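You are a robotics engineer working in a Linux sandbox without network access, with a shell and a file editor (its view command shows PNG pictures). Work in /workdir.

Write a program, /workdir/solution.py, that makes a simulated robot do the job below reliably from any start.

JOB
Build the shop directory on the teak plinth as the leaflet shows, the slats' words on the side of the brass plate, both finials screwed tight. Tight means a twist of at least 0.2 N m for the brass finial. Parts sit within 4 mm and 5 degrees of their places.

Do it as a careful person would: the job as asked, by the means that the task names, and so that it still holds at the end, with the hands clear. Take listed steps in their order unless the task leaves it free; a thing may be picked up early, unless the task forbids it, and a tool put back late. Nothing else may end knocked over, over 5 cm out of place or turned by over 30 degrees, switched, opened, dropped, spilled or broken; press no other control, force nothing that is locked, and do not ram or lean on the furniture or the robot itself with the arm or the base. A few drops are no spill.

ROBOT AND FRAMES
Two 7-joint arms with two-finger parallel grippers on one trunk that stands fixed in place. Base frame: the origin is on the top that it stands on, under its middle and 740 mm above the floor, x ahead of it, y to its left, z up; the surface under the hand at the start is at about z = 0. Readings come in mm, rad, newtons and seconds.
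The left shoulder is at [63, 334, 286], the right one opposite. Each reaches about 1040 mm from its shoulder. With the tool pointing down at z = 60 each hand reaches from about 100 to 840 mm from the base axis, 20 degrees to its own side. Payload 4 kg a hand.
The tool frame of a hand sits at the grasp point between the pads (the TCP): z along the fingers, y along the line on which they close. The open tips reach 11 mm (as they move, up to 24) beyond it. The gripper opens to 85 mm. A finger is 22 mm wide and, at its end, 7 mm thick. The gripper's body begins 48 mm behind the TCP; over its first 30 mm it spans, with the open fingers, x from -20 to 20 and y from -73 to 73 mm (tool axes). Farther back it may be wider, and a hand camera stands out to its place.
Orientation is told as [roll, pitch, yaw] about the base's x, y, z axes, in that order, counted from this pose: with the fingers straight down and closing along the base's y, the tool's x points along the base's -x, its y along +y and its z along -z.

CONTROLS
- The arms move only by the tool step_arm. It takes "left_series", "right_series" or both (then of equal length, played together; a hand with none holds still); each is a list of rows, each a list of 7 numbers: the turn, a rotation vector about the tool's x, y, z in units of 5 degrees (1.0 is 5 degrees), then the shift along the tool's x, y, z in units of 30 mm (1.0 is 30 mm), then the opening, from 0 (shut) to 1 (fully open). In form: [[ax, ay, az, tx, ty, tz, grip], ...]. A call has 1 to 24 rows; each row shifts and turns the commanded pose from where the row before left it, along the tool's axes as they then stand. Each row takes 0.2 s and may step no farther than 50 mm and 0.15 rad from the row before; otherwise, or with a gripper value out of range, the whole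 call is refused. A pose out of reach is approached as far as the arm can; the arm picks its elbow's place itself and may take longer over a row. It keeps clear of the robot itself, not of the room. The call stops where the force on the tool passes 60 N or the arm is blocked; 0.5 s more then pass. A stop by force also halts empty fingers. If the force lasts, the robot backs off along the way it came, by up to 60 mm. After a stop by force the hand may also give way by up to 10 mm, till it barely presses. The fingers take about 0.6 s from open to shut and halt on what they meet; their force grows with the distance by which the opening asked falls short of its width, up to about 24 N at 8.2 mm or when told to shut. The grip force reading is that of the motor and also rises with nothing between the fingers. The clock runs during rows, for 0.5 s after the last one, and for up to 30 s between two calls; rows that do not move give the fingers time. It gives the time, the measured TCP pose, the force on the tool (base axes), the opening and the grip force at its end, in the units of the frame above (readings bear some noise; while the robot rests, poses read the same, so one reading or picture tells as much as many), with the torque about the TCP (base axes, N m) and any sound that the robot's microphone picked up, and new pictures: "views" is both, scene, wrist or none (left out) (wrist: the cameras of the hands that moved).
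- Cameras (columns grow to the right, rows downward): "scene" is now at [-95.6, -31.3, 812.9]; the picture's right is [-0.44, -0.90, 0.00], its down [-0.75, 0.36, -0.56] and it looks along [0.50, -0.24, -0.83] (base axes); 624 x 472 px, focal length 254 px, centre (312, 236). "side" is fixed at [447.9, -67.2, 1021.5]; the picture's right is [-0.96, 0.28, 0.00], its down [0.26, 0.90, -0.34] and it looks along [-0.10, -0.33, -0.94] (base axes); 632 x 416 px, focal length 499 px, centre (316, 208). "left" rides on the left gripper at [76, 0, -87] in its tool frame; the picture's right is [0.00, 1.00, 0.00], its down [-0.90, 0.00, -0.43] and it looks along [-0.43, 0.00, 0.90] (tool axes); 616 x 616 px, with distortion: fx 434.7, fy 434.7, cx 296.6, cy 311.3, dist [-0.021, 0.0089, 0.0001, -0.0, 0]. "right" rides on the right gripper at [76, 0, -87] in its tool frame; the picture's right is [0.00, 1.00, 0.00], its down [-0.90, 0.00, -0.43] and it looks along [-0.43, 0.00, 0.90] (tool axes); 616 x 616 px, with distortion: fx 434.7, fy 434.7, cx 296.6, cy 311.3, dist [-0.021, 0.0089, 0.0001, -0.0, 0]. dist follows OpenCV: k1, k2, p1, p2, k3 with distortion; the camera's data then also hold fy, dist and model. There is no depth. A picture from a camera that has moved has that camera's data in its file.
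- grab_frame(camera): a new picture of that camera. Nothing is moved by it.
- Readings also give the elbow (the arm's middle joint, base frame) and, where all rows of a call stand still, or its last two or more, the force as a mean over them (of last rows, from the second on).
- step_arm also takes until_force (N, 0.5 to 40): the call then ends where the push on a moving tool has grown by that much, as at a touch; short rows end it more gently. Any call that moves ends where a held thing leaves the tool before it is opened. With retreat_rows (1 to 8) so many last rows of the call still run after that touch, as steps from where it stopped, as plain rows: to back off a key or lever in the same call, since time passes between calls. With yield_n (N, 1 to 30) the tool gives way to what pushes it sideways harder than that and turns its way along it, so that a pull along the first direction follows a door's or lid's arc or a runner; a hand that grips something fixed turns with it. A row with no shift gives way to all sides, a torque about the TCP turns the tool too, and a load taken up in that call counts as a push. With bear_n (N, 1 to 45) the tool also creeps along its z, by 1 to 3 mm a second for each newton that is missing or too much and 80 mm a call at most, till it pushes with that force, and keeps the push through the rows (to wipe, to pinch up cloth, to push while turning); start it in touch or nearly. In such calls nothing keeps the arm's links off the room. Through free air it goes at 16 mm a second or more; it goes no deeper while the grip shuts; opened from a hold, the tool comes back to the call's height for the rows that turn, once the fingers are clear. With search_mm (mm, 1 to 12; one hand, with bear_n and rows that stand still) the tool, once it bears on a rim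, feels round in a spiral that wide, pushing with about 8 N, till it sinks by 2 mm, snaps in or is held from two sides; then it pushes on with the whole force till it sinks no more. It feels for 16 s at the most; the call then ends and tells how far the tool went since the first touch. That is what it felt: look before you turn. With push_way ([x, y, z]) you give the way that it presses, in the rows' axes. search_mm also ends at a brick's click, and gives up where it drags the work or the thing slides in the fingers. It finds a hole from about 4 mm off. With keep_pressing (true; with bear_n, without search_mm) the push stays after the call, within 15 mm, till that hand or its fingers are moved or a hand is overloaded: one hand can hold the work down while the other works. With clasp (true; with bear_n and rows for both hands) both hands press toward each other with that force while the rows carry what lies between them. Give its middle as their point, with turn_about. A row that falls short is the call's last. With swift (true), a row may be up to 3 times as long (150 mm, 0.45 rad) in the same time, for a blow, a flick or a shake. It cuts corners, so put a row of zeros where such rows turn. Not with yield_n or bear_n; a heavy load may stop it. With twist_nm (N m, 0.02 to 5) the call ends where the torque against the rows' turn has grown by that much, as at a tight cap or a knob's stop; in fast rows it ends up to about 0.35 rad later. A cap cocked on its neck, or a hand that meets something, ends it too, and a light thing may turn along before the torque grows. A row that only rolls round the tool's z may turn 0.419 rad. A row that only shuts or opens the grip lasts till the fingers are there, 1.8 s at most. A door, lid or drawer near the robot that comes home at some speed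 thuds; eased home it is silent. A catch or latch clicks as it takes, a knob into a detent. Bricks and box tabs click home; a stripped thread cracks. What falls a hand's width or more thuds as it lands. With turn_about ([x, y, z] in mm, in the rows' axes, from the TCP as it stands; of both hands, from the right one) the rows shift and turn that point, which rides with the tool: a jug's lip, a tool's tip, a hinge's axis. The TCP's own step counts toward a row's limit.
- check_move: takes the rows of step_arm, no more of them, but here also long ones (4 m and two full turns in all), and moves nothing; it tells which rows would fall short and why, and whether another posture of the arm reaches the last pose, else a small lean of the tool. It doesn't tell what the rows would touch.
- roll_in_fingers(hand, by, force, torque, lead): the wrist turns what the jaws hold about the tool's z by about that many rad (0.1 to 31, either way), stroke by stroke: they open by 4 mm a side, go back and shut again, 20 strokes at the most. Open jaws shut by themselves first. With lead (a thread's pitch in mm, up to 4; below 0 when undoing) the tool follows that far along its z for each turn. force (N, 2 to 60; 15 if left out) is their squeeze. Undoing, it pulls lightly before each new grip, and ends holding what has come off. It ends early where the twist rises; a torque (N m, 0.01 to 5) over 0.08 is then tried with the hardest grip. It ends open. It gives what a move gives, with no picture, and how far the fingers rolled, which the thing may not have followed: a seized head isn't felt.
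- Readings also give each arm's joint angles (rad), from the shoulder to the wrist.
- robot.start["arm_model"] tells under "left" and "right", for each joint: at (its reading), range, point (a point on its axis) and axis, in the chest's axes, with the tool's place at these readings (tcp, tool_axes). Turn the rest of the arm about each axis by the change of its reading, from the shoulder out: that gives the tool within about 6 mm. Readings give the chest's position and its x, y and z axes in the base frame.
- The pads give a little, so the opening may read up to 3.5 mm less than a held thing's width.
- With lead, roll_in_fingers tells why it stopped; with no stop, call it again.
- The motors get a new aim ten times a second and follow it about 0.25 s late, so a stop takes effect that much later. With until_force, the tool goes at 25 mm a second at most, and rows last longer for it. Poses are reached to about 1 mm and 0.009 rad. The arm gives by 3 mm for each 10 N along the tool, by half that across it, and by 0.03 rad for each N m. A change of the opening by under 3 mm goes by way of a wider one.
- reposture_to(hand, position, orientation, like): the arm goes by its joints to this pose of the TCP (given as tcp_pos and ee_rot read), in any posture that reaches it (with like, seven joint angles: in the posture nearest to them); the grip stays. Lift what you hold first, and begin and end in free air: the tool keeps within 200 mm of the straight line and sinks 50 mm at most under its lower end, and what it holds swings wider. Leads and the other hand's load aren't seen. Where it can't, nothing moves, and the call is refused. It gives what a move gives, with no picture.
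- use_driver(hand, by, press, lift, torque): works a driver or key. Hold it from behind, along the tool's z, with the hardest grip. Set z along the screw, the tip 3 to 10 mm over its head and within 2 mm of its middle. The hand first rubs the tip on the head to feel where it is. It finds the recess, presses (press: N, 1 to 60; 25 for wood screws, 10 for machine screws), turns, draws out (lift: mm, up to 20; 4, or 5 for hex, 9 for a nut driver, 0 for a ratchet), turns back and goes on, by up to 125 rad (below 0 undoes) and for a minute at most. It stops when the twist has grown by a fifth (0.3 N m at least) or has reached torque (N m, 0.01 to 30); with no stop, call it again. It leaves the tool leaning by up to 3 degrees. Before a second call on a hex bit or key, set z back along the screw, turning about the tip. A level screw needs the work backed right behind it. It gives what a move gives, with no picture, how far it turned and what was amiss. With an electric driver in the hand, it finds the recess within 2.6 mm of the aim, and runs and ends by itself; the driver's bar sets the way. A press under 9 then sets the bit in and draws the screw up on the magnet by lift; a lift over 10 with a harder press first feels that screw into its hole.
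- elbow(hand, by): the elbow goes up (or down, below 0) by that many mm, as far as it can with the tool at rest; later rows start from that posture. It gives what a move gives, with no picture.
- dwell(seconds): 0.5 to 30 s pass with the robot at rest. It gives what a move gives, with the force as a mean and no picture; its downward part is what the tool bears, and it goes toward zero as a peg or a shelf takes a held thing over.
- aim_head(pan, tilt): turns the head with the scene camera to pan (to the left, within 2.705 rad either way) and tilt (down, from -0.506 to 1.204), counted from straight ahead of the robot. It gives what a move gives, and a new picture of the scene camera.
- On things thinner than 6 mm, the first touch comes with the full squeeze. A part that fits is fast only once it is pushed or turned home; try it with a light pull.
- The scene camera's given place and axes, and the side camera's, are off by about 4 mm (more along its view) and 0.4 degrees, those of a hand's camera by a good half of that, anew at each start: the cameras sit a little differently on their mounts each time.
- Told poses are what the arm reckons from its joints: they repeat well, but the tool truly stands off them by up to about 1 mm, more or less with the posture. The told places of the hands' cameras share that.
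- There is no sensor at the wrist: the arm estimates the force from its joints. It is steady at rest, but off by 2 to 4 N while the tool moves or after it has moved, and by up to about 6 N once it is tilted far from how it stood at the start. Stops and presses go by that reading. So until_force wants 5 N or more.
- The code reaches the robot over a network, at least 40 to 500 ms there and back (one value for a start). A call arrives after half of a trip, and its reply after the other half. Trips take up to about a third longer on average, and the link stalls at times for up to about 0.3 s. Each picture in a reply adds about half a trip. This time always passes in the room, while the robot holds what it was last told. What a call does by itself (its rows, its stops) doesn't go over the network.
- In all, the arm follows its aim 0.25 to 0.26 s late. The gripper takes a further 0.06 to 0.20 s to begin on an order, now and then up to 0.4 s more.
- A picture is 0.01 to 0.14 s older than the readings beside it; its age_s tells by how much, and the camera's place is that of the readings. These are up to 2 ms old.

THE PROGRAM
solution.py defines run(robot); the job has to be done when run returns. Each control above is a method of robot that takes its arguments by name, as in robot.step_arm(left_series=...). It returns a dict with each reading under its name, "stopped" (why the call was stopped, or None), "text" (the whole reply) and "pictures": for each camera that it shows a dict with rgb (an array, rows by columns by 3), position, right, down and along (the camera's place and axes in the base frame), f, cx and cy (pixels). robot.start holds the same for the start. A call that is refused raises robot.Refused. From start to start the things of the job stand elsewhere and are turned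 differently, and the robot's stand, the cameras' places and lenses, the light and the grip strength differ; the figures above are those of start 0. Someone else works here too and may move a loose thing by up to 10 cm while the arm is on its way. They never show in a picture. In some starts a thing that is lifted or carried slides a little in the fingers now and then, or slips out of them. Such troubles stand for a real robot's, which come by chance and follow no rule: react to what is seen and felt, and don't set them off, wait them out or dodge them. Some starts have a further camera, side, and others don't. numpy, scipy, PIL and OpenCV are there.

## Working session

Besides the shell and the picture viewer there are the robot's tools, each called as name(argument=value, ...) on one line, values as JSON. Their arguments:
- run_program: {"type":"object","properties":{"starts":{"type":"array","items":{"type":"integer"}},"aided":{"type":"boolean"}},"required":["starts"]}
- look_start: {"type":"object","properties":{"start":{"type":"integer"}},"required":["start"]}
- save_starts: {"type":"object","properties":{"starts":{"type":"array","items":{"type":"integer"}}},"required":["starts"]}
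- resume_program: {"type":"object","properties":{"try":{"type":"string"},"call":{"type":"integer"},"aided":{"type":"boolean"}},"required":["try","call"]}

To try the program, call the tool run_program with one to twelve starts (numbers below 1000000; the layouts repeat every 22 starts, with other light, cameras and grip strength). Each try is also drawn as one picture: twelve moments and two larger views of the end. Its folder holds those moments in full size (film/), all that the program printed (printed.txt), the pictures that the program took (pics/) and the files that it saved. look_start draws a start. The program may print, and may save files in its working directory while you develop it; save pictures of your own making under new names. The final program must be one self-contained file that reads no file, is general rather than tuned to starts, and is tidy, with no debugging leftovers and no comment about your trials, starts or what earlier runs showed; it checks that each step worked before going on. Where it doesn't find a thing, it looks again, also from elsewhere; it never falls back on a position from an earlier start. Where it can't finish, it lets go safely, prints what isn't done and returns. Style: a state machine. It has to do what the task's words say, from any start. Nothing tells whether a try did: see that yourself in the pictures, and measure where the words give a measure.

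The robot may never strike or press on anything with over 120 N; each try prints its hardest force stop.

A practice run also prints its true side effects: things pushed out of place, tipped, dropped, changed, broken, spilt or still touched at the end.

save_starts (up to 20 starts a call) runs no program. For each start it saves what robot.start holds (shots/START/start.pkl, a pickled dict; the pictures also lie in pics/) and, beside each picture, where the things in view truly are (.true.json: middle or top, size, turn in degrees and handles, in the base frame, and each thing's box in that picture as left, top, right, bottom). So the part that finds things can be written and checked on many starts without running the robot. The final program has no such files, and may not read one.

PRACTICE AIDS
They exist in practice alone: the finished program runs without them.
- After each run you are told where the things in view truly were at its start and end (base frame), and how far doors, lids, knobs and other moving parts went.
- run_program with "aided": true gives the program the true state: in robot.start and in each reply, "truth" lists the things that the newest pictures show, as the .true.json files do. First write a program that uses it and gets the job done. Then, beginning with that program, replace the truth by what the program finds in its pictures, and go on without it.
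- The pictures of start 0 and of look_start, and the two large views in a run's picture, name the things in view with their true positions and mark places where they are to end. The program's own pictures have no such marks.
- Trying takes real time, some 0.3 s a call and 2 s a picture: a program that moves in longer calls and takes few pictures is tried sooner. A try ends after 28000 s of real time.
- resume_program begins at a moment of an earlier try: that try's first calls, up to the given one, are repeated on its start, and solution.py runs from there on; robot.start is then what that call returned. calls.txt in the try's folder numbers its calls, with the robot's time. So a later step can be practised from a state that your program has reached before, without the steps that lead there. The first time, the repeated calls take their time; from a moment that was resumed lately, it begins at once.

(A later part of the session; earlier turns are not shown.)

```bash
cd /workdir && cat src/h_work.py
```

```text
# ---------------------------------------------------------------- looking and handling

PARKS = {"left": (-55, 200, 400), "right": (-45, 430, 380)}
SURVEY_BEARINGS = {"left": (-65,), "right": (60, 22, -16, -55, -95)}
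TABLE_MIDDLE, TABLE_RADIUS = vec(280, -330, 0), 680.0
APPROACH, LIFT = 60.0, 40.0
MOST_LEAN = math.radians(55)


def viewpoint(point, side, slant, distance):
    """The tool's pose that shows a point from a side; with a negative slant the hand is on the point's side of it."""
    tool = tool_down((0, 0, 0), side + math.pi * (slant < 0), CAMERA_TILT - slant - 0.1)
    eye = point + distance * (math.sin(abs(slant)) * direction(side) + math.cos(slant) * UP)
    return tool.shifted(eye - tool @ CAMERA_MOUNT.p)


def approach_opening(part, grasp, pose):
    return part.width(grasp) + (18 if pose.tilt < 0.05 else 26)


def loose_grasps(part, relief):
    """All grasps across the part as it lies that leave the hand room, each with a cost and the part's pose."""
    long = np.eye(3)[part.size.argmax()]
    offsets = (0, -20, 20, -42, 42, -56, 56) if part.size.max() > 100 else (0,)
    for pose, axis, sign in itertools.product(part.guises(part.pose), np.flatnonzero(part.size < 50), (1, -1)):
        across, down = sign * np.eye(3)[axis], -pose.R[2]
        if abs(across @ down) > 0.75:
            continue
        for lean, offset, depth in itertools.product((0, -0.35, 0.35, -0.66, 0.66, -0.91, 0.91), offsets, (10, 4, 0)):
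            along = turn(across * lean) @ unit(down - across * (across @ down))
            grasp = Pose(long * offset, np.column_stack([np.cross(across, along), across, along]))
            grasp = grasp.backed(tip_reach(part.width(grasp)) - depth)
            rise = max(0.0, 0.8 - relief.hand_gap(pose @ grasp, part.width(grasp))) / (along @ down)
            grasp = grasp.backed(rise)
            x, _, z = (grasp.inverse() @ part.bulk).T
            bitten = tip_reach(part.width(grasp)) - z[np.abs(x) < 18].min(initial=100)
            fouls = (z < -44) & (np.abs(x) < 26) | (z < -76) & (x > -57) & (x < 104)
            if (rise < 9 and bitten > 3.5 and not fouls.any() and (pose @ grasp).lean < MOST_LEAN
                    and relief.hand_gap(pose @ grasp, approach_opening(part, grasp, pose)) > 0.3
                    and relief.hand_gap((pose @ grasp).backed(APPROACH), FULL_OPENING) > 0):
                yield abs(offset) + 60 * abs(lean) + 3 * (10 - depth + rise), pose, grasp


class Workplace:
    """The two arms at the table, and what they know of it."""

    def __init__(self, robot):
        self.robot = robot
        self.left, self.right = self.arms = Arm(robot, "left"), Arm(robot, "right")
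        self.plinth = Plinth()
        self.rack, self.holder = Thing("slat rack", RACK_SIZE, "pine"), Thing("post holder", HOLDER_SIZE, "pine")
        self.posts = [Post("first post", -1), Post("second post", 1)]
        self.slats = [Slat(colour) for colour in SLAT_ORDER]
        self.rail = Rail()
        self.finials = [Finial("first finial", -1), Finial("second finial", 1)]
        self.parts = [*self.posts, *self.slats, self.rail, *self.finials]
        self.room = Room([self.plinth, self.rack, self.holder, *self.parts])

    # Travelling

    def station(self, arm, degrees, radius, z, lean=0.0):
        bearing = math.radians(degrees)
        return tool_down(at_height(arm.shoulder + radius * direction(bearing), z), bearing, lean)

    def go(self, arm, goal):
        """Takes a hand to a pose, over all that stands in the way. Returns whether there was such a way."""
        route = arm.route(goal, self.room.relief(without=[self.left.load, self.right.load]))
        if route is None or not arm.allows([*route[1::4], goal]):
            return False
        arm.move(*route[1:], stride=30 if arm.load else 40)
        return True

    def travel(self, arm, goal):
        """The same, if need be by drawing the hand back first or by way of its parking place."""
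        inward = unit(at_height(arm.shoulder - arm.aim.p, 0))
        detours = [arm.aim.shifted(80 * turn(UP * yaw) @ inward + UP * rise) for rise in (0, 80) for yaw in (0, 1, -1)]
        for stops in (detours, [self.station(arm, *PARKS[arm.side])], []):
            if self.go(arm, goal):
                return
            any(self.go(arm, stop) for stop in stops)
        raise Trouble(f"the {arm.side} arm finds no way to {np.round(goal.p)}")

    def park(self, arm):
        park = self.station(arm, *PARKS[arm.side])
        if norm(arm.pose.p - park.p) > 20:
            self.travel(arm, park)

    def make_way_for(self, arm):
        self.park(self.left if arm is self.right else self.right)

    def nearer_arms(self, point):
        return [self.right, self.left] if self.right.reaches(tool_down(at_height(point, 40), heading(
            point - self.right.shoulder)), 1) or point[1] < -350 else [self.left, self.right]

    # Looking

    def survey(self):
        """Views of the whole table from high up."""
        views = []
        for arm in self.arms:
            pictures = []
            if arm.mount is not None:
                self.make_way_for(arm)
            arm.set_opening(FULL_OPENING)
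            for degrees in SURVEY_BEARINGS[arm.side]:
                if self.go(arm, self.station(arm, degrees, 340, 450, 0.6)):
                    pictures.append(arm.picture())
            if arm.mount is None:
                arm.calibrate(pictures)
            views += [arm.look(picture) for picture in pictures]
            self.park(arm)
        for view in views:
            self.room.absorb(view)
        self.room.outline_table()
        return views

    def look_at(self, thing, point, side, slant, distance, suits):
        """A view of a point from as nearly the given side, slant and distance as can be had, or None.

        suits tells whether a line from the point to the camera will do.
        """
        relief, sights, hand = self.room.relief(), self.room.relief(without=[thing]), hand_points(85)
        arms, refusals = self.nearer_arms(point), 0
        options = itertools.product((0, 1), np.arange(-9, 9) * 0.35, (slant, slant - 0.2, -min(slant, 0.5)),
                                    (1, 1.25, 1.6))
        for index, aside, tip, scale in sorted(options, key=lambda o: (
                3 * o[0] + abs(o[1]) + 0.5 * (o[2] != slant) + 0.3 * (o[2] < 0) + 1.5 * o[3])):
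            arm, tool = arms[index], viewpoint(point, side + aside, tip, scale * distance)
            eye = tool @ CAMERA_MOUNT.p
            if (suits(eye - point) and arm.reaches(tool, 0.5) and arm.leeway(tool) > 50 and refusals < 20
                    and relief.gap(tool @ hand, 17.5) > 20 and sights.in_sight(point, eye)):
                self.make_way_for(arm)
                arm.set_opening(FULL_OPENING)
                if self.go(arm, tool):
                    view = arm.look()
                    self.room.absorb(view)
                    return view
                refusals += 1
        return None

    def close_views(self, thing, pose):
        """Up to two views of a thing, from well apart as seen along its length."""
        point, views = thing.focus(pose), []
        along = at_height(pose.R[:, thing.size.argmax()], 0) * (thing.size.max() > 100)
        across = np.eye(3) - np.outer(along, along)

        def suits(sight):
            return all(angle_between(across @ sight, across @ (view.camera.p - point)) > 0.45 for view in views)

        for wish in thing.viewing(pose, heading(point - self.nearer_arms(point)[0].shoulder)):
            views += filter(None, [self.look_at(thing, point, *wish, suits)])
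        return views

    def best_fit(self, views, thing, guess):
        """The pose near a guess that the pictures bear out best, or None."""
        pose = thing.refine(views, guess)
        if not (thing.shows(views, pose) and norm(pose.p - guess.p) < 12 and likeness(views, thing, pose) > 0.5):
            fits = [pose] + [thing.refine(views, seed)
                             for seed in candidates(views, thing, guess.p, 170, self.room)[:4]]
            fits = [fit for fit in fits if thing.shows(views, fit) and not self.room.taken(thing, fit)]
            pose = max(fits, key=lambda fit: evidence(views, thing, fit) * likeness(views, thing, fit), default=None)
        return pose

    def sight(self, thing, guess):
        """Looks closely for a thing near a guess. Returns the views that showed it, or None."""
        for _ in range(3):
            views = self.close_views(thing, guess)
            pose = self.best_fit(views, thing, guess) if views else None
            if pose is None:
                return None
            thing.adopt(pose)
            if norm(thing.focus(pose) - thing.focus(guess)) < 50:
                self.room.explain(thing)
                return views
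            guess = thing.pose
        return None

    def locate(self, thing, *guesses):
        """Finds a thing where it is expected, or else anywhere on the table. Returns the views that showed it."""
        def surveyed():
            yield from candidates(self.survey(), thing, TABLE_MIDDLE, TABLE_RADIUS, self.room)[:4]

        for guess in itertools.chain(filter(None, [*guesses, thing.pose]), surveyed()):
            views = self.sight(thing, guess)
            if views:
                return views
        thing.pose = None
        raise Trouble(f"the {thing.name} is nowhere to be seen")

    def take_stock(self):
        """Surveys the table and notes roughly where each thing is."""
        views = self.survey()
        stores = {**dict.fromkeys(self.posts, self.holder), **dict.fromkeys(self.slats, self.rack)}
        for thing in self.room.things:
            store = stores.get(thing)
            found = store and store.pose and candidates(views, thing, store.pose.p, store.size.max() / 2, self.room)
            for pose in (found or candidates(views, thing, TABLE_MIDDLE, TABLE_RADIUS, self.room))[:1]:
                thing.adopt(pose, self.plinth.pose)
                self.room.explain(thing)

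    # Planning

    def fitting_grasps(self, part, pose, relief, spare):
        """The grasps with which the right hand could take the part from a pose to its home, the best first."""
        arm, plans = self.right, []
        for rank, grasp in enumerate(part.grasps if pose.R[2, 2] > 0.985 else []):
            tool = pose @ grasp
            if (all(arm.reaches(way, spare) for way in (tool, tool.backed(APPROACH), tool.shifted(UP * LIFT)))
                    and relief.hand_gap(tool, approach_opening(part, grasp, pose)) > 0.3
                    and relief.hand_gap(tool.backed(APPROACH), FULL_OPENING) > 0):
                homes = [home for home in part.homes() if arm.reaches(self.plinth.pose @ home @ grasp)]
                for home in sorted(homes, key=lambda home: abs(arm.roll(self.plinth.pose @ home @ grasp)))[:1]:
                    rolls = abs(arm.roll(tool)) + abs(arm.roll(self.plinth.pose @ home @ grasp))
                    plans.append((part.grasp_cost(rank) + 0.2 * rolls, grasp, home))
        return [(grasp, home) for _, grasp, home in sorted(plans, key=lambda plan: plan[0])]

    def plan_fitting(self, part):
        """A grasp and a home pose for fitting the part straight from where it is, or None."""
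        self.make_way_for(self.right)
        for grasp, home in self.fitting_grasps(part, part.pose, self.room.relief(without=[part]), 0)[:6]:
            tool, end = part.pose @ grasp, self.plinth.pose @ home @ grasp
            if self.right.allows_tour([tool.backed(APPROACH), tool, tool.shifted(UP * LIFT)],
                                      [Pose(at_height(end.p, max(end.p[2] + 40, 260)), end.R), end]):
                return grasp, home
        return None

    def resting_places(self, arm, part, grasp, ups, relief, start):
        """Where an arm could set down a part that it has by a grasp, with one of the ups pointing up."""
        attitudes = [turn_onto(up, UP) for up in ups if Pose(R=turn_onto(up, UP) @ grasp.R).lean < MOST_LEAN]
        other = self.left if arm is self.right else self.right
        parked = self.station(other, *PARKS[other.side]).p
        spots = sorted(self.room.open_spots(relief), key=lambda spot: (
            0.3 * norm(spot[0] - start) + 0.2 * norm(spot[0] - self.plinth.pose.p) - 2 * min(spot[1], 110)))
        for (spot, _), attitude in itertools.product(spots, attitudes):
            poses = [part.resting(spot, k * math.pi / 8, attitude) for k in range(16)]
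            poses = [pose for pose in poses if arm.reaches(pose @ grasp, 1) and relief.gap(pose @ part.bulk, 25) > -1]
            for pose in sorted(poses, key=lambda pose: abs(arm.roll(pose @ grasp))):
                tool = pose @ grasp
                if (norm((spot - parked)[:2]) > 170 and arm.reaches(tool.backed(APPROACH), 1)
                        and min(arm.leeway(tool), arm.leeway(tool.backed(APPROACH))) > 50
                        and relief.hand_gap(tool, part.width(grasp) + 14) > 1
                        and relief.gap(tool @ hand_points(50), 25) > -1
                        and relief.gap(tool.backed(APPROACH) @ hand_points(85), 25) > 0
                        and (pose.R[2, 2] < 0.99 or self.fitting_grasps(part, pose, relief, 1))):
                    yield pose
                    break

    def picks(self, part, relief):
        """The ways in which either arm could pick the part up, the easiest first."""
        options = [(cost + 12 * abs(arm.roll(pose @ grasp)) + 80 * rank
                    + 2 * max(0, 60 - arm.leeway(pose @ grasp)), arm, pose, grasp)
                   for cost, pose, grasp in loose_grasps(part, relief)
                   for rank, arm in enumerate(self.nearer_arms(pose.p))
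                   if arm.reaches(pose @ grasp) and arm.reaches((pose @ grasp).backed(APPROACH))]
        return [option[1:] for option in sorted(options, key=lambda option: option[0])]

    @staticmethod
    def setting_down(tool):
        return [tool.shifted(UP * LIFT), tool, tool.backed(APPROACH)]

    def can_pick(self, arm, tool, *then):
        self.make_way_for(arm)
        return arm.allows_tour([tool.backed(APPROACH), tool, tool.shifted(UP * LIFT)], *then)

    # Handling

    def pick(self, arm, part, grasp):
        """Takes a last look from above the part, takes hold of it and lifts it."""
        self.make_way_for(arm)
        arm.set_opening(FULL_OPENING)
        self.travel(arm, (part.pose @ grasp).backed(APPROACH))
        views = [arm.look()]
        pose = part.polish(views, part.pose) if part.pose.tilt < 0.05 else part.pose
        if norm(pose.p - part.pose.p) > 6 or likeness(views, part, pose) < 0.12:
            raise Trouble(f"the {part.name} is no longer where it was")
        part.pose = pose
        arm.set_opening(approach_opening(part, grasp, pose))
        arm.move((pose @ grasp).backed(30))
        if arm.push(pose @ grasp, force=14, stride=5) > 3:
            raise Trouble(f"the fingers met something on their way to the {part.name}")
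        arm.close_on(part, grasp)
        arm.move(arm.aim.shifted(UP * LIFT), stride=10)

    def put_down(self, arm, pose):
        part, tool = arm.load, arm.carrying(pose)
        self.travel(arm, tool.shifted(UP * 20))
        arm.push(tool.shifted(-UP), force=12)
        arm.let_go()
        arm.move(arm.aim.backed(APPROACH), stride=12)
        part.pose = part.resting(pose.p, 0, Pose(R=pose.R).levelled().R)

    def set_aside(self, arm):
        """Puts down what an arm holds: upright if it can, else as it is held."""
        part, grasp = arm.load, arm.held.inverse()
        relief = self.room.relief(without=[part])
        for up in (UP, part.pose.top):
            for pose in itertools.islice(self.resting_places(arm, part, grasp, [up], relief, arm.pose.p), 8):
                if arm.allows_tour(self.setting_down(pose @ grasp)):
                    return self.put_down(arm, pose)
        raise Trouble(f"there is no room to put the {part.name} down")

    def relay(self, part, ups):
        """Moves a part with one hand so that one of the ups points up. Returns whether there was a way."""
        relief, start, refusals = self.room.relief(without=[part]), part.pose, 0
        for arm, pose, grasp in self.picks(part, relief):
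            places = (place for place in self.resting_places(arm, part, grasp, ups, relief, start.p)
                      if norm(place.p - start.p) > 60 or place.R[2] @ start.R[2] < 0.99)
            for place in itertools.islice(places, 4):
                if refusals > 40 or not self.can_pick(arm, pose @ grasp):
                    refusals += 1
                    break
                if self.can_pick(arm, pose @ grasp, self.setting_down(place @ grasp)):
                    part.pose = pose
                    self.pick(arm, part, grasp)
                    self.put_down(arm, place)
                    return True
                refusals += 1
        return False

    def meetings(self, giver, taker, gives, takes, slat, relief):
        """Poses in the air at which both arms could hold a slat, their hands forming a V."""
        attitude = turn_onto(-unit(gives.R[:, 2] + takes.R[:, 2]), UP)
        options = []
        for place, yaw in itertools.product(box(range(160, 460, 40), range(-260, 60, 40), (110, 170, 230)), range(24)):
            pose = Pose(place, turn(UP * yaw * math.pi / 12) @ attitude)
            hands = (giver, pose @ gives), (taker, pose @ takes)
            apart = unit(giver.wrist(pose @ gives) - taker.wrist(pose @ takes)) @ unit(giver.shoulder - taker.shoulder)
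            if apart > 0.5 and relief.gap(pose @ slat.bulk, 25) > 30 and all(
                    arm.reaches(way, 1) and relief.gap(way @ hand_points(50), 25) > 20
                    for arm, tool in hands for way in (tool, tool.backed(APPROACH))):
                rolls = max(abs(arm.roll(tool)) for arm, tool in hands)
                options.append((rolls - 2 * apart + place[2] / 200 + norm(place - slat.pose.p) / 400, pose))
        return [pose for _, pose in sorted(options, key=lambda option: option[0])]

    def hand_over(self, slat):
        """Stands up a slat that lies on a face, by passing it from hand to hand. Returns whether there was a way."""
        relief = self.room.relief(without=[slat])
        picks = [(arm, grasp) for arm, _, grasp in self.picks(slat, relief)
                 if abs(grasp.R[2, 1]) > 0.9 and abs(grasp.R[1, 2]) > 0.9 and grasp.p[0] * grasp.R[0, 0] > 30]
        for giver, gives in picks[:12]:
            taker = self.left if giver is self.right else self.right
            takes = tool_down((-46 * np.sign(gives.p[0]), 0, 23), math.pi * (gives.p[0] > 0))
            if not self.can_pick(giver, slat.pose @ gives):
                continue
            for meeting in self.meetings(giver, taker, gives, takes, slat, relief)[:30:3]:
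                if (self.can_pick(giver, slat.pose @ gives, [meeting @ gives, (meeting @ gives).backed(APPROACH)])
                        and taker.allows_tour([(meeting @ takes).backed(APPROACH), meeting @ takes])):
                    self.pick(giver, slat, gives)
                    self.travel(giver, meeting @ gives)
                    taker.set_opening(46)
                    self.travel(taker, (meeting @ takes).backed(APPROACH))
                    taker.move(meeting @ takes, stride=8, until_force=14)
                    taker.close_on(slat, takes)
                    giver.let_go()
                    giver.move(giver.aim.backed(APPROACH), stride=12)
                    taker.follow([], 1)
                    self.park(giver)
                    self.set_aside(taker)
                    return True
        return False
```

```bash
cd /workdir && cat src/i_job.py dbg.py dev.py mkres.py lg.sh build.sh ed.py
```

```text
# ---------------------------------------------------------------- the job

MOST_TROUBLES, MOST_REGRASPS = 8, 10
FINIAL_TORQUE, THREAD_LEAD = 0.3, 1.0


class State(enum.Enum):
    TAKE_STOCK, FIND_PLINTH, CHOOSE, LOCATE, PLAN, REGRASP, FIT, SCREW, RECOVER, LEAVE, DONE = range(11)


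class Job(Workplace):
    """The state machine: each state's method does one step and returns the next state."""

    def __init__(self, robot):
        super().__init__(robot)
        self.part = self.plan = None
        self.stock_taken = False
        self.troubles = self.regrasps = 0

    def run(self):
        state = State.TAKE_STOCK
        while state is not State.DONE:
            try:
                state = getattr(self, "on_" + state.name.lower())()
            except (Trouble, self.robot.Refused) as trouble:
                print(f"Trouble: {trouble}.")
                self.troubles += 1
                state = State.RECOVER if self.troubles <= MOST_TROUBLES else State.LEAVE

    def on_take_stock(self):
        self.take_stock()
        self.stock_taken = True
        return State.FIND_PLINTH

    def on_find_plinth(self):
        views = self.locate(self.plinth)
        if not any(part.fitted for part in self.parts):
            front, back = (self.plinth.plate_share(views, side) for side in (-1, 1))
            if abs(front - back) < 0.15:
                raise Trouble("the brass plate does not show")
            if back > front:
                self.plinth.pose = self.plinth.pose @ Pose(R=HALF_TURN)
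        self.move_fitted_parts()
        return State.CHOOSE

    def on_choose(self):
        part = next((part for part in self.parts if not part.fitted), None)
        if part is not self.part:
            self.part, self.troubles, self.regrasps = part, 0, 0
            if isinstance(part, Slat) and part.pose:
                part.adopt(part.pose, self.plinth.pose)
            if part is self.posts[0] and all(post.pose for post in self.posts):
                part.pose, self.posts[1].pose = sorted((post.pose for post in self.posts),
                                                       key=lambda pose: norm(pose.p - self.right.shoulder))
        return State.LOCATE if part else State.LEAVE

    def on_locate(self):
        part, home = self.part, self.plinth.pose @ self.part.home
        by_home = part.pose and 15 < norm(part.pose.p - home.p) and norm((part.pose.p - home.p)[:2]) < 40
        views = self.locate(part, home if by_home else None)
        if isinstance(part, Slat) and not part.read and part.pose.p[2] < 18:
            part.read_words(views)
        if part.sits(self.plinth.pose.inverse() @ part.pose):
            part.fitted, part.pose = True, Pose(home.p, part.pose.R)
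            print(f"The {part.name} is in place.")
            return State.CHOOSE
        return State.SCREW if isinstance(part, Finial) and norm(part.pose.p - home.p) < 13 else State.PLAN

    def on_plan(self):
        part = self.part
        self.plan = self.plan_fitting(part)
        if self.plan and isinstance(part, Slat) and not part.read:
            self.read_words(part)
            return State.PLAN
        return State.FIT if self.plan else State.REGRASP

    def on_regrasp(self):
        part = self.part
        self.regrasps += 1
        if self.regrasps > MOST_REGRASPS:
            return State.LEAVE
        if not (self.relay(part, [UP]) or isinstance(part, Slat) and self.hand_over(part)
                or self.relay(part, part.halfway_ups) or self.relay(part, [part.pose.top])):
            raise Trouble(f"no hand can get at the {part.name}")
        return State.LOCATE

    def on_fit(self):
        part, (grasp, home) = self.part, self.plan
        self.pick(self.right, part, grasp)
        fit = {Post: self.fit_post, Slat: self.fit_slat, Rail: self.fit_rail, Finial: self.fit_finial}[type(part)]
        return fit(part, home)

    def on_screw(self):
        arm, finial = self.right, self.part
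        stud = self.plinth.pose @ finial.home.p
        if not arm.load:
            tool = tool_down(finial.pose.p + finial.grasps[0].p, heading(stud - arm.shoulder))
            self.make_way_for(arm)
            self.travel(arm, tool.backed(APPROACH))
            arm.set_opening(45)
            arm.move(tool, stride=8, until_force=12)
        arm.load = stopped = None
        for _ in range(6):
            stopped = arm.roll_screw(FINIAL_TORQUE, THREAD_LEAD)
            if stopped:
                break
            arm.move(Pose(at_height(stud, arm.aim.p[2]), arm.aim.R))
        arm.move(arm.aim.backed(APPROACH))
        finial.pose, finial.tight = self.plinth.pose @ finial.home, "torque asked for" in (stopped or "")
        if not finial.tight:
            raise Trouble(f"the {finial.name} did not screw on ({stopped})")
        return State.LOCATE

    def on_recover(self):
        for arm in self.arms:
            self.free_hand(arm)
        for slat in self.slats:
            slat.read = False
        return State.FIND_PLINTH if self.stock_taken else State.TAKE_STOCK

    def on_leave(self):
        for step, arm in itertools.product((self.free_hand, self.park), self.arms):
            try:
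                step(arm)
            except (Trouble, self.robot.Refused) as trouble:
                print(f"Trouble while leaving: {trouble}.")
        missing = [part.name for part in self.parts if not part.fitted]
        print(f"Not done: {', '.join(missing)}." if missing else "The directory is built.")
        return State.DONE

    # Steps shared by the states

    def move_fitted_parts(self):
        for part in self.parts:
            if part.fitted:
                part.pose = self.plinth.pose @ part.home

    def free_hand(self, arm):
        """Draws a hand back from whatever it was doing, and puts down what it holds."""
        if arm.load:
            arm.move(arm.aim.shifted(UP * 10), stride=10)
            self.set_aside(arm)
        elif self.room.relief().gap(arm.pose @ hand_points(85), 17.5) < 20:
            arm.set_opening(min(max(arm.opening, 20), FULL_OPENING))
            arm.move(arm.aim.backed(40), stride=12)

    def read_words(self, slat):
        """Looks at a slat's faces until one shows its words."""
        for _ in range(3):
            front = -slat.pose.R[:, 1]
            view = self.look_at(slat, slat.pose.p, heading(front), 0.9, 220, lambda sight: slat.legible(sight, front))
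            if view is None:
                slat.pose = Pose(slat.pose.p, slat.pose.R @ HALF_TURN)
                continue
            slat.pose = slat.polish([view], slat.pose)
            slat.read_words([view])
            if slat.read:
                return
        raise Trouble(f"the words on the {slat.name} do not show")

    def measure_load(self, views):
        """Corrects how the right hand is believed to hold its load, and leaves the load out of the views."""
        arm = self.right
        held, share = arm.load.in_hand([view.from_tool() for view in views], arm.held)
        if share < 0.4:
            raise Trouble(f"the {arm.load.name} does not sit in the fingers as it should")
        arm.held = held
        for view in views:
            view.hide(view.tool @ held @ corners(arm.load.size + 2))
        return share

    def measure_plinth(self, views):
        pose, share = fit_edges(views, self.plinth.edges(None), self.plinth.pose, (2, 2, 0.5, 0, 0, 0.01))
        if share < 0.3:
            raise Trouble("the plinth is no longer where it was")
        self.plinth.pose = pose

    def let_go_at_home(self, part, home, clear):
        arm = self.right
        arm.let_go()
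        part.pose = self.plinth.pose @ home
        arm.move(Pose(at_height(arm.aim.p, clear), arm.aim.R), stride=15)
        return State.LOCATE

    def fit_post(self, post, home):
        arm = self.right
        for ahead, aside in ((0, 0), (0, 0), (2.5, 0), (-2.5, 0), (0, 2), (0, -2)):
            hover = arm.carrying(self.plinth.pose @ home).shifted(UP * (SOCKET_DEPTH + 22))
            to_camera, views = unit(at_height(hover.R[:, 0], 0)), []
            self.travel(arm, hover.shifted(-12 * to_camera))
            for shift in (-12, -5, 2):
                arm.move(hover.shifted(shift * to_camera), stride=8)
                views.append(arm.look())
            self.measure_load(views)
            self.measure_plinth(views)
            seat = arm.carrying(self.plinth.pose @ home).shifted(0.5 * to_camera)
            mouth = seat.shifted(UP * (SOCKET_DEPTH + 3) + ahead * to_camera + aside * hover.R[:, 1])
            arm.move(mouth, stride=8)
            if arm.push(mouth.shifted(-UP * 10), force=8, stride=1.5) < 1.5:
                if arm.push(seat.shifted(-UP * 5), force=12) < 11:
                    return self.let_go_at_home(post, home, 255)
            arm.move(Pose(at_height(arm.aim.p, hover.p[2]), arm.aim.R), stride=8)
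        raise Trouble(f"the {post.name} does not go into its socket")

    def fit_slat(self, slat, home):
        """Puts the end away from the camera in first and eases that post aside, which makes room for the other."""
        arm = self.right
        side = np.sign(arm.held.inverse().p[0])
        mouth = Pose((0, 0, FRAME_TOP + SLAT_SIZE[2] / 2))
        self.travel(arm, arm.carrying(self.plinth.pose @ mouth.shifted(UP * 32)))
        view = arm.look()
        self.measure_load([view])
        if arm.carrying(self.plinth.pose @ home).lean > 0.2:
            raise Trouble(f"the {slat.name} has swung in the fingers")
        post = self.plinth.pose @ self.posts[int(side > 0)].home
        seen, share = fit_edges([view], POST_TOP_EDGES, post, (2, 2, 0.3, 0, 0, 0.01), (8, 5, 3, 2, 2))
        if share < 0.5:
            raise Trouble("the posts are no longer where they were")
        frame = self.plinth.pose.shifted(seen.p - post.p)

        def tool(x, z, pitch=0.0):
            first_end = vec(-side * SLAT_SIZE[0] / 2, 0, FRAME_TOP)
            pose = mouth.turned([0, -side * pitch, 0], first_end).shifted(vec(side * x, 0, z))
            return arm.carrying(frame @ pose)

        arm.move(tool(2.5, 26, 0.07), tool(2.5, 4, 0.07), stride=8)
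        arm.move(tool(2.5, -5, 0.07), tool(-1.8, -5, 0.07), tool(-1.8, -5), tool(0, -8), stride=2)
        seat = arm.carrying(frame @ home)
        if arm.push(tool(0, -20), force=10) > 3 or arm.push(
                Pose(at_height(seat.p, max(seat.p[2] - 1, 112)), seat.R), force=12, stride=5) > 6:
            arm.move(Pose(at_height(arm.aim.p, 270), arm.aim.R), stride=8)
            raise Trouble(f"the {slat.name} does not go into the grooves")
        return self.let_go_at_home(slat, home, 270)

    def fit_rail(self, rail, home):
        arm = self.right
        for miss in ((0, 0), (0, 0), (1.2, 0), (-1.2, 0), (0, 1.2), (0, -1.2)):
            above = arm.carrying(self.plinth.pose @ home).shifted(UP * (STUD_LENGTH + 25))
            self.travel(arm, above)
            self.measure_load([arm.look()])
            seat = arm.carrying(self.plinth.pose @ home)
            tips = seat.shifted(UP * (STUD_LENGTH + 3) + self.plinth.pose.R @ [*miss, 0])
            arm.move(tips, stride=8)
            if arm.push(tips.shifted(-UP * 10), force=12) < 2:
                if arm.push(seat.shifted(-UP * 3), force=10) < 6:
                    return self.let_go_at_home(rail, home, 290)
            arm.move(above, stride=8)
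        raise Trouble("the top rail does not go over the studs")

    def fit_finial(self, finial, home):
        arm = self.right
        seat = arm.carrying(self.plinth.pose @ home)
        self.travel(arm, seat.shifted(UP * 35 - 12 * seat.R[:, 0]))
        arm.look()
        arm.move(seat.shifted(UP * 12), stride=8)
        arm.push(seat.shifted(UP * 2), force=6, stride=2)
        return State.SCREW


def run(robot):
    Job(robot).run()

# ======== development harness (not part of the final program)
import pickle,time,traceback,builtins as _b
np.set_printoptions(precision=1,suppress=True,linewidth=200)
_log=open('log.txt','w')
def log(*a): _b.print(*a,file=_log,flush=True)
def print(*a):
    log('##',SPY.n,*a)
    if not str(a[0]).startswith('The ') or 'built' in str(a[0]): _b.print(SPY.n,*a)
def show(P): return 'None' if P is None else '%s y%.1f t%.1f %s'%(P.p,math.degrees(P.yaw),math.degrees(P.tilt),''.join('%s%s'%('+' if v>0 else '-',c) for v,c in zip(P.top,'xyz') if v))
class Spy:
    def __init__(s,robot):
        s.r=robot;s.start=robot.start;s.Refused=robot.Refused;s.n=0;s.T=[];s.last=robot.start;s.pics=0
    def __getattr__(s,k):
        f=getattr(s.r,k)
        def g(**a):
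            s.n+=1
            try: r=f(**a)
            except s.Refused as e: log('   REFUSED',s.n,k,str(e)[:300]);raise
            if k=='check_move':
                if 'would fall short' in r['text']: log('   no',s.n,r['text'][:170])
                return r
            s.last=r if "time_s" in r else s.last
            if k=='grab_frame': s.T=r.get('truth') or []
            else:
                for line in r['text'].split('\n'):
                    if not line.startswith(('time_s','left_','right_','left joints','right joints','chest','head','stopped in row','stops so far','hardest')): log('   TEXT',s.n,line[:160])
                for arm in JOB.arms:
                    if arm.side+'_series' in a or a.get('hand')==arm.side:
                        e=np.array(r[arm.side+'_elbow']);P=Pose(r[arm.side+'_tcp_pos'],Rotation.from_euler('xyz',r[arm.side+'_ee_rot']).as_matrix()@TOOL_DOWN)
                        w=unit(arm.wrist(P)-arm.shoulder);n=unit(np.cross(UP,w));d=e-arm.shoulder
                        log('   el',s.n,k[:4],arm.side,'tcp',np.round(P.p),'roll%.0f'%math.degrees(arm.roll(P)),'elbow',np.round(e),'swivel %.0f'%math.degrees(math.atan2(d@n,d@np.cross(w,n))),np.round(np.degrees(r[arm.side+'_joint angles'])))
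                if r['stopped']: log('   STOP',s.n,r['stopped'][:90])
            return r
        return g
SAVED=[]
def keep(v,**k):
    SAVED.append(dict(jpg=cv2.imencode('.png',v.rgb.astype(np.uint8))[1],cam=(v.camera.p,v.camera.R),tool=(v.tool.p,v.tool.R),focal=v.focal,centre=v.centre,dist=v.dist,table_hue=v.table_hue,n=SPY.n,truth=SPY.T,**k));v.id=len(SAVED)-1
    with open('views.pkl','ab') as f: pickle.dump(SAVED[-1],f)
    SAVED[-1]=None
def trace(cls,name,before=None,after=None):
    f=getattr(cls,name)
    def g(self,*a,**k):
        if before: before(self,*a,**k)
        r=f(self,*a,**k)
        if after: after(r,self,*a,**k)
        return r
    setattr(cls,name,g)
PP=lambda P:None if P is None else (P.p,P.R)
def _look(v,arm,*a):
    keep(v,side=arm.side,opening=arm.opening,load=arm.load and arm.load.name,held=PP(arm.held),state=JOB.state,part=JOB.part and JOB.part.name,things={t.name:PP(t.pose) for t in JOB.room.things})
    log('   view',v.id,'call',SPY.n,arm.side,arm.pose.p,'lean%.0f roll%.0f'%(math.degrees(arm.pose.lean),math.degrees(arm.roll(arm.pose))))
trace(Arm,'look',after=_look)
def snapshot(job):
    d=dict(things={t.name:(PP(t.pose),getattr(t,'fitted',0),getattr(t,'read',0)) for t in job.room.things},room={k:getattr(job.room,k) for k in('bound','explained','table','air')},
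      arms={a.side:dict(mount=PP(a.mount),hue=a.table_hue,grip=a.grip,load=a.load and a.load.name,held=PP(a.held),ho=a.held_opening,aim=PP(a.aim),shoulder=a.shoulder) for a in job.arms},part=job.part and job.part.name,n=SPY.n,state=job.state)
    d['room']['bound']=d['room']['bound'].astype(np.uint16)
    import zlib
    with open('snaps.pkl','ab') as f: pickle.dump(zlib.compress(pickle.dumps(d)),f)
for _s in State:
    if _s.name!='DONE':
        def _st(job,n=_s.name):
            job.state=n;log('== %s call %d t=%.0f cpu=%.0f %s'%(n,SPY.n,SPY.last['time_s'],time.process_time(),job.part.name if job.part else ''))
            if n in('LOCATE','RECOVER','FIND_PLINTH','REGRASP','PLAN'): snapshot(job)
        trace(Job,'on_'+_s.name.lower(),_st)
def _truth(P):
    t=min(SPY.T,key=lambda t:norm(np.array(t['centre'])-P.p),default=None) if P else None
    return '' if t is None else 'TRUE %s d%s y%.1f t%s'%(t['name'],P.p-t['centre'],t['yaw'],t.get('tilt'))
trace(Workplace,'best_fit',after=lambda P,s,views,t,g:log('  fit',t.name,show(P),'like %.2f'%likeness(views,t,P) if P else '','from',show(g),_truth(P)))
trace(Workplace,'take_stock',after=lambda r,s:[log('  stock',t.name,show(t.pose)) for t in s.room.things])
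trace(Workplace,'survey',lambda s:log('  SURVEY'))
trace(Workplace,'pick',lambda s,a,p,g:log('  pick',a.side,p.name,'grasp',g.p,'lean%.0f'%math.degrees((p.pose@g).lean)),lambda r,s,a,p,g:log('  picked',SPY.n,a.opening))
trace(Workplace,'put_down',lambda s,a,P:log('  put',a.side,show(P),'lean%.0f'%math.degrees(a.carrying(P).lean)))
trace(Arm,'push',after=lambda r,a,g,**k:log('   push',SPY.n,a.pose.p,'short %.1f'%r,'F',np.array(SPY.last[a.side+'_contact_force'])))
def _ml(s,v): s._h=s.right.held
trace(Job,'measure_load',_ml,lambda r,s,v:log('   load share %.2f'%r,'d',(s._h.inverse()@s.right.held).p,np.degrees(rotvec_of(s._h.R.T@s.right.held.R))))
trace(Slat,'read_words',after=lambda r,s,v:log('   read',s.name,s.read,show(s.pose)))
trace(Arm,'roll_screw',after=lambda r,a,*k:log('   rolled',SPY.n,a.pose.p,a.opening,np.array(SPY.last['right_wrist_torque'])))
trace(Job,'measure_plinth',after=lambda r,s,v:log('   plinth',show(s.plinth.pose)))
def restore(job,d):
    P=lambda x:None if x is None else Pose(*x)
    by={t.name:t for t in job.room.things}
    for k,(p,f,r) in d['things'].items(): by[k].pose,by[k].fitted,by[k].read=P(p),f,r
    for k,v in d['room'].items(): setattr(job.room,k,v)
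    job.room.bound=job.room.bound.astype(np.float32)
    for a in job.arms:
        e=d['arms'][a.side];a.mount,a.table_hue,a.grip,a.load,a.held,a.held_opening,a.aim,a.shoulder=P(e['mount']),e['hue'],e['grip'],by.get(e['load']),P(e['held']),e['ho'],P(e['aim']),e['shoulder']
    job.part=by.get(d['part']);job.stock_taken=True;SPY.n=d['n']
RESUME=None
def experiment(job): pass
def run(robot):
    global SPY,JOB
    SPY=Spy(robot);JOB=Job(SPY);JOB.state=''
    try:
        if RESUME:
            import zlib,base64
            d=pickle.loads(zlib.decompress(base64.b64decode(RESUME)));restore(JOB,d)
            JOB.on_take_stock=lambda:experiment(JOB) or State[d['state']]
        JOB.run()
    except Exception:
        log(traceback.format_exc());_b.print(traceback.format_exc()[-600:])
    log('END call',SPY.n,'t',SPY.last['time_s'],'cpu',time.process_time())
import glob,pickle,re,zlib,sys,time
for f in sorted(glob.glob('src/*.py')): exec(compile((open('src/a_geom.py').read().split('# ---')[0] if 0 else '')+open(f).read(),f,'exec'))
from mont import mont
D=math.radians
np.set_printoptions(precision=2,suppress=True,linewidth=170)
def stream(f):
    with open(f,'rb') as h:
        while True:
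            try: yield pickle.load(h)
            except EOFError: return
PO=lambda x:None if x is None else Pose(*x)
def mk(d):
    v=View.__new__(View);v.rgb=(cv2.imdecode(d['jpg'],1) if 'jpg' in d else d['rgb']).astype(np.float32);v.camera=Pose(*d['cam']);v.tool=Pose(*d['tool']);v.focal=d['focal'];v.centre=d['centre'];v.dist=d['dist']
    v.table_hue=d.get('table_hue',TABLE_HUE);v.tone=cv2.GaussianBlur(np.log(v.rgb+20),(0,0),0.6);v.free=np.ones(v.rgb.shape[:2],np.float32);v.x=d
    if 'free' in d: v.free=d['free'].astype(np.float32)
    else:
        for c in finger_hulls(d['opening']): v.hide(v.tool@c)
    v.things={k:PO(p) for k,p in d.get('things',{}).items()}
    return v
def R(run): return sorted(glob.glob('runs/%s*'%run))[0]
class Views:
    def __init__(s,run): s.d=list(stream(R(run)+'/views.pkl'))
    def __getitem__(s,i): return [mk(s.d[k]) for k in i] if isinstance(i,(list,tuple,range)) else mk(s.d[i])
    def where(s,**k): return [i for i,d in enumerate(s.d) if all((b in (d[a] or '')) if isinstance(b,str) else d[a]==b for a,b in k.items())]
def snaps(run): return [pickle.loads(zlib.decompress(z)) for z in stream(R(run)+'/snaps.pkl')]
def bgr(v): return np.ascontiguousarray(v.rgb[...,::-1]).astype(np.uint8)
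def draw(view,items,scale=1):
    im=bgr(view)
    if scale!=1: im=cv2.resize(im,None,fx=scale,fy=scale,interpolation=cv2.INTER_CUBIC)
    for E,P in items:
        pts=E.points[E.facing(P.inverse()@view.camera.p)][:,::2].reshape(-1,3) if isinstance(E,Edges) else E
        for uv in view.project(P@pts):
            x,y=np.round((uv+.5)*scale-.5).astype(int)
            if 0<=x<im.shape[1] and 0<=y<im.shape[0]: im[y,x]=(0,255,0)
    return im
def crop(v,items,p,half,scale):
    im=draw(v,items,scale);c=(np.clip(v.project(p),0,615)*scale).astype(int);h=int(half*scale)
    im=cv2.copyMakeBorder(im,h,h,h,h,0);return im[c[1]:c[1]+2*h,c[0]:c[0]+2*h].copy()
class FakeRobot:
    Refused=Trouble
    start=pickle.load(open('shots/0/start.pkl','rb'))
def job_of(d):
    job=Job(FakeRobot());by={t.name:t for t in job.room.things}
    for k,(p,f,r) in d['things'].items(): by[k].pose,by[k].fitted,by[k].read=PO(p),f,r
    for k,v in d['room'].items(): setattr(job.room,k,v)
    job.room.bound=job.room.bound.astype(np.float32)
    for a in job.arms:
        e=d['arms'][a.side];a.mount,a.table_hue,a.grip,a.load,a.held,a.aim,a.shoulder=PO(e['mount']),e['hue'],e['grip'],by.get(e['load']),PO(e['held']),PO(e['aim']),e['shoulder'];a.pose=a.aim
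    job.part=by.get(d['part']);job.by=by;return job
def show(P): return 'None' if P is None else '%s y%.1f t%.1f %s'%(np.round(P.p,1),math.degrees(P.yaw),math.degrees(P.tilt),''.join('%s%s'%('+' if v>0 else '-',c) for v,c in zip(P.top,'xyz') if v))
def mapimg(job):
    h=job.room.relief().layers[0];im=cv2.applyColorMap(np.clip(np.sqrt(h/300)*255,0,255).astype(np.uint8),cv2.COLORMAP_TURBO);im[h>1000]=90
    im[(cv2.resize(job.room.table.astype(np.uint8),None,fx=4,fy=4,interpolation=0)==0)&(h==0)]=200
    return np.ascontiguousarray(im[::-1])
cols=dict(bare=(60,60,60),pine=(120,170,170),teak=(30,70,150),white=(255,255,255),black=(120,0,120),red=(0,0,255),yellow=(0,255,255),green=(0,255,0),blue=(255,0,0),brass=(0,160,255))
def paint(v):
    im=np.zeros(v.rgb.shape,np.float32)
    for k,c in cols.items():
        m=v.maps[k][...,None];im=im*(1-m)+m*np.array(c)
    return im.astype(np.uint8)
# usage: mkres.py RUN CALL -> resume.py holding the last snapshot at or before CALL
from dev import *
import base64
d=[d for d in snaps(sys.argv[1]) if d['n']<=int(sys.argv[2])][-1]
open('resume.py','w').write('RESUME=%r\n'%base64.b64encode(zlib.compress(pickle.dumps(d))).decode());print(R(sys.argv[1]),'call',d['n'],d['state'],d['part'])
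# usage: lg.sh RUN FROM_CALL TO_CALL
python - "$@" <<'P'
import sys,re,glob
f=sorted(glob.glob('runs/%s*'%sys.argv[1]))[0];a,b=int(sys.argv[2]),int(sys.argv[3]);n=0;no=0
for l in open(f+'/log.txt'):
    m=re.match(r'== \w+ call (\d+)',l)
    if m: n=int(m.group(1))
    if a<=n<b:
        if l.startswith('   no '):
            no+=1
            if no>1: continue
            l=re.sub(r'nothing was moved|would fall short','',l)
        else:
            if no>1: print('   (%d no)'%no)
            no=0
        if l.startswith('   el ') and len(sys.argv)<5: continue
        if l.startswith('   STOP') and 'changed by as much' in l or l.startswith('== CHOOSE'): continue
        print(l.rstrip()[:175])
P
# usage: build.sh [extra files...]
cat src/*.py dbg.py "$@" > solution.py; python -m py_compile solution.py
def sub(f,a,b,n=1):
    f='src/'+[x for x in __import__('os').listdir('src') if x.startswith(f)][0] if len(f)==1 else f
    s=open(f).read()
    assert s.count(a)>=1,(f,'missing',a[:60])
    assert n==0 or s.count(a)==n,(f,'count',s.count(a),a[:60])
    open(f,'w').write(s.replace(a,b))
def between(f,a,b,new):
    f='src/'+[x for x in __import__('os').listdir('src') if x.startswith(f)][0] if len(f)==1 else f
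    s=open(f).read();assert s.count(a)==1,(f,s.count(a),a);i=s.index(a);j=s.index(b,i+1) if b else len(s)
    open(f,'w').write(s[:i]+new+s[j:])
```

```bash
cd /workdir && sh lg.sh 019_start13 480 2000 | head -150
```

```text
== LOCATE call 513 t=878 cpu=31 top rail
   view 90 call 517 right [ 377.5 -369.   360.7] lean6 roll54
   view 91 call 521 right [ 340.8 -416.3  360.8] lean6 roll-106
  fit top rail [ 363.6 -394.2  195.7] y139.2 t0.0 +z like 0.48 from [ 359.2 -392.8  202.9] y142.4 t0.0 +z TRUE top rail d[ 4.6 -1.2 -7.3] y-38.0 t0
== PLAN call 521 t=891 cpu=32 top rail
== FIT call 522 t=891 cpu=32 top rail
  pick right top rail grasp [ 0.  0. 19.] lean0
   view 92 call 525 right [ 363.6 -393.9  274.3] lean0 roll-30
   push 528 [ 364.1 -396.1  214.8] short 0.1 F [ 2.9 -0.2  0. ]
  picked 530 28.1
   view 93 call 533 right [ 359.4 -392.9  269.8] lean0 roll-27
   load share 0.73 d [ 0.3 -0.1  8.4] [0.  0.9 0.5]
   push 535 [ 360.4 -392.9  238.7] short 9.3 F [ 3.2 -0.1 -0.9]
   view 94 call 539 right [ 359.2 -393.4  261.5] lean1 roll-27
   load share 0.77 d [-0.3  0.  -0.1] [-0.   0.3 -0.3]
   push 541 [ 360.3 -393.7  239. ] short 9.5 F [ 1.9 -0.5  0.8]
   view 95 call 545 right [ 358.7 -392.7  261.6] lean1 roll-27
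   load share 0.77 d [-1.  -0.   0.2] [-0.   0.3 -0.1]
   push 547 [ 360.5 -393.   239. ] short 9.7 F [ 1.  -0.3  0.6]
   view 96 call 551 right [ 358.9 -392.   261. ] lean1 roll-27
   load share 0.80 d [0.  0.  0.1] [-0.   0.3 -0.1]
   push 553 [ 358.7 -391.   239. ] short 9.8 F [2.7 0.5 0.9]
   view 97 call 557 right [ 358.1 -391.9  260.5] lean2 roll-27
   load share 0.63 d [-0.2  0.1  0.4] [-0.   0.9 -0.1]
   push 559 [ 360.2 -392.4  239. ] short 10.2 F [3.2 0.  0.6]
   view 98 call 563 right [ 359.1 -392.7  261.1] lean3 roll-25
   load share 0.73 d [ 0.2 -0.1 -0.3] [0.  0.2 0.1]
   push 565 [ 358.5 -393.3  238.7] short 9.6 F [0.5 0.5 0.6]
## 566 Trouble: the top rail does not go over the studs.
== RECOVER call 566 t=948 cpu=36 top rail
## 567 Trouble: there is no room to put the top rail down.
== RECOVER call 567 t=950 cpu=37 top rail
## 568 Trouble: there is no room to put the top rail down.
== RECOVER call 568 t=952 cpu=37 top rail
## 569 Trouble: there is no room to put the top rail down.
== RECOVER call 569 t=954 cpu=38 top rail
## 570 Trouble: there is no room to put the top rail down.
== RECOVER call 570 t=956 cpu=39 top rail
## 571 Trouble: there is no room to put the top rail down.
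== RECOVER call 571 t=958 cpu=40 top rail
## 572 Trouble: there is no room to put the top rail down.
== RECOVER call 572 t=960 cpu=41 top rail
## 573 Trouble: there is no room to put the top rail down.
== RECOVER call 573 t=962 cpu=42 top rail
## 574 Trouble: there is no room to put the top rail down.
== LEAVE call 574 t=964 cpu=42 top rail
## 575 Trouble while leaving: there is no room to put the top rail down.
   no 576 right hand : row 10, 11 (row 10: joint 1 at its end (1 is at the shoulder); short by 16.0 mm and 0.017 rad; another posture of the arm reaches the last po
## 580 Not done: top rail, first finial, second finial.
END call 580 t 973.1 cpu 43.261326928
```

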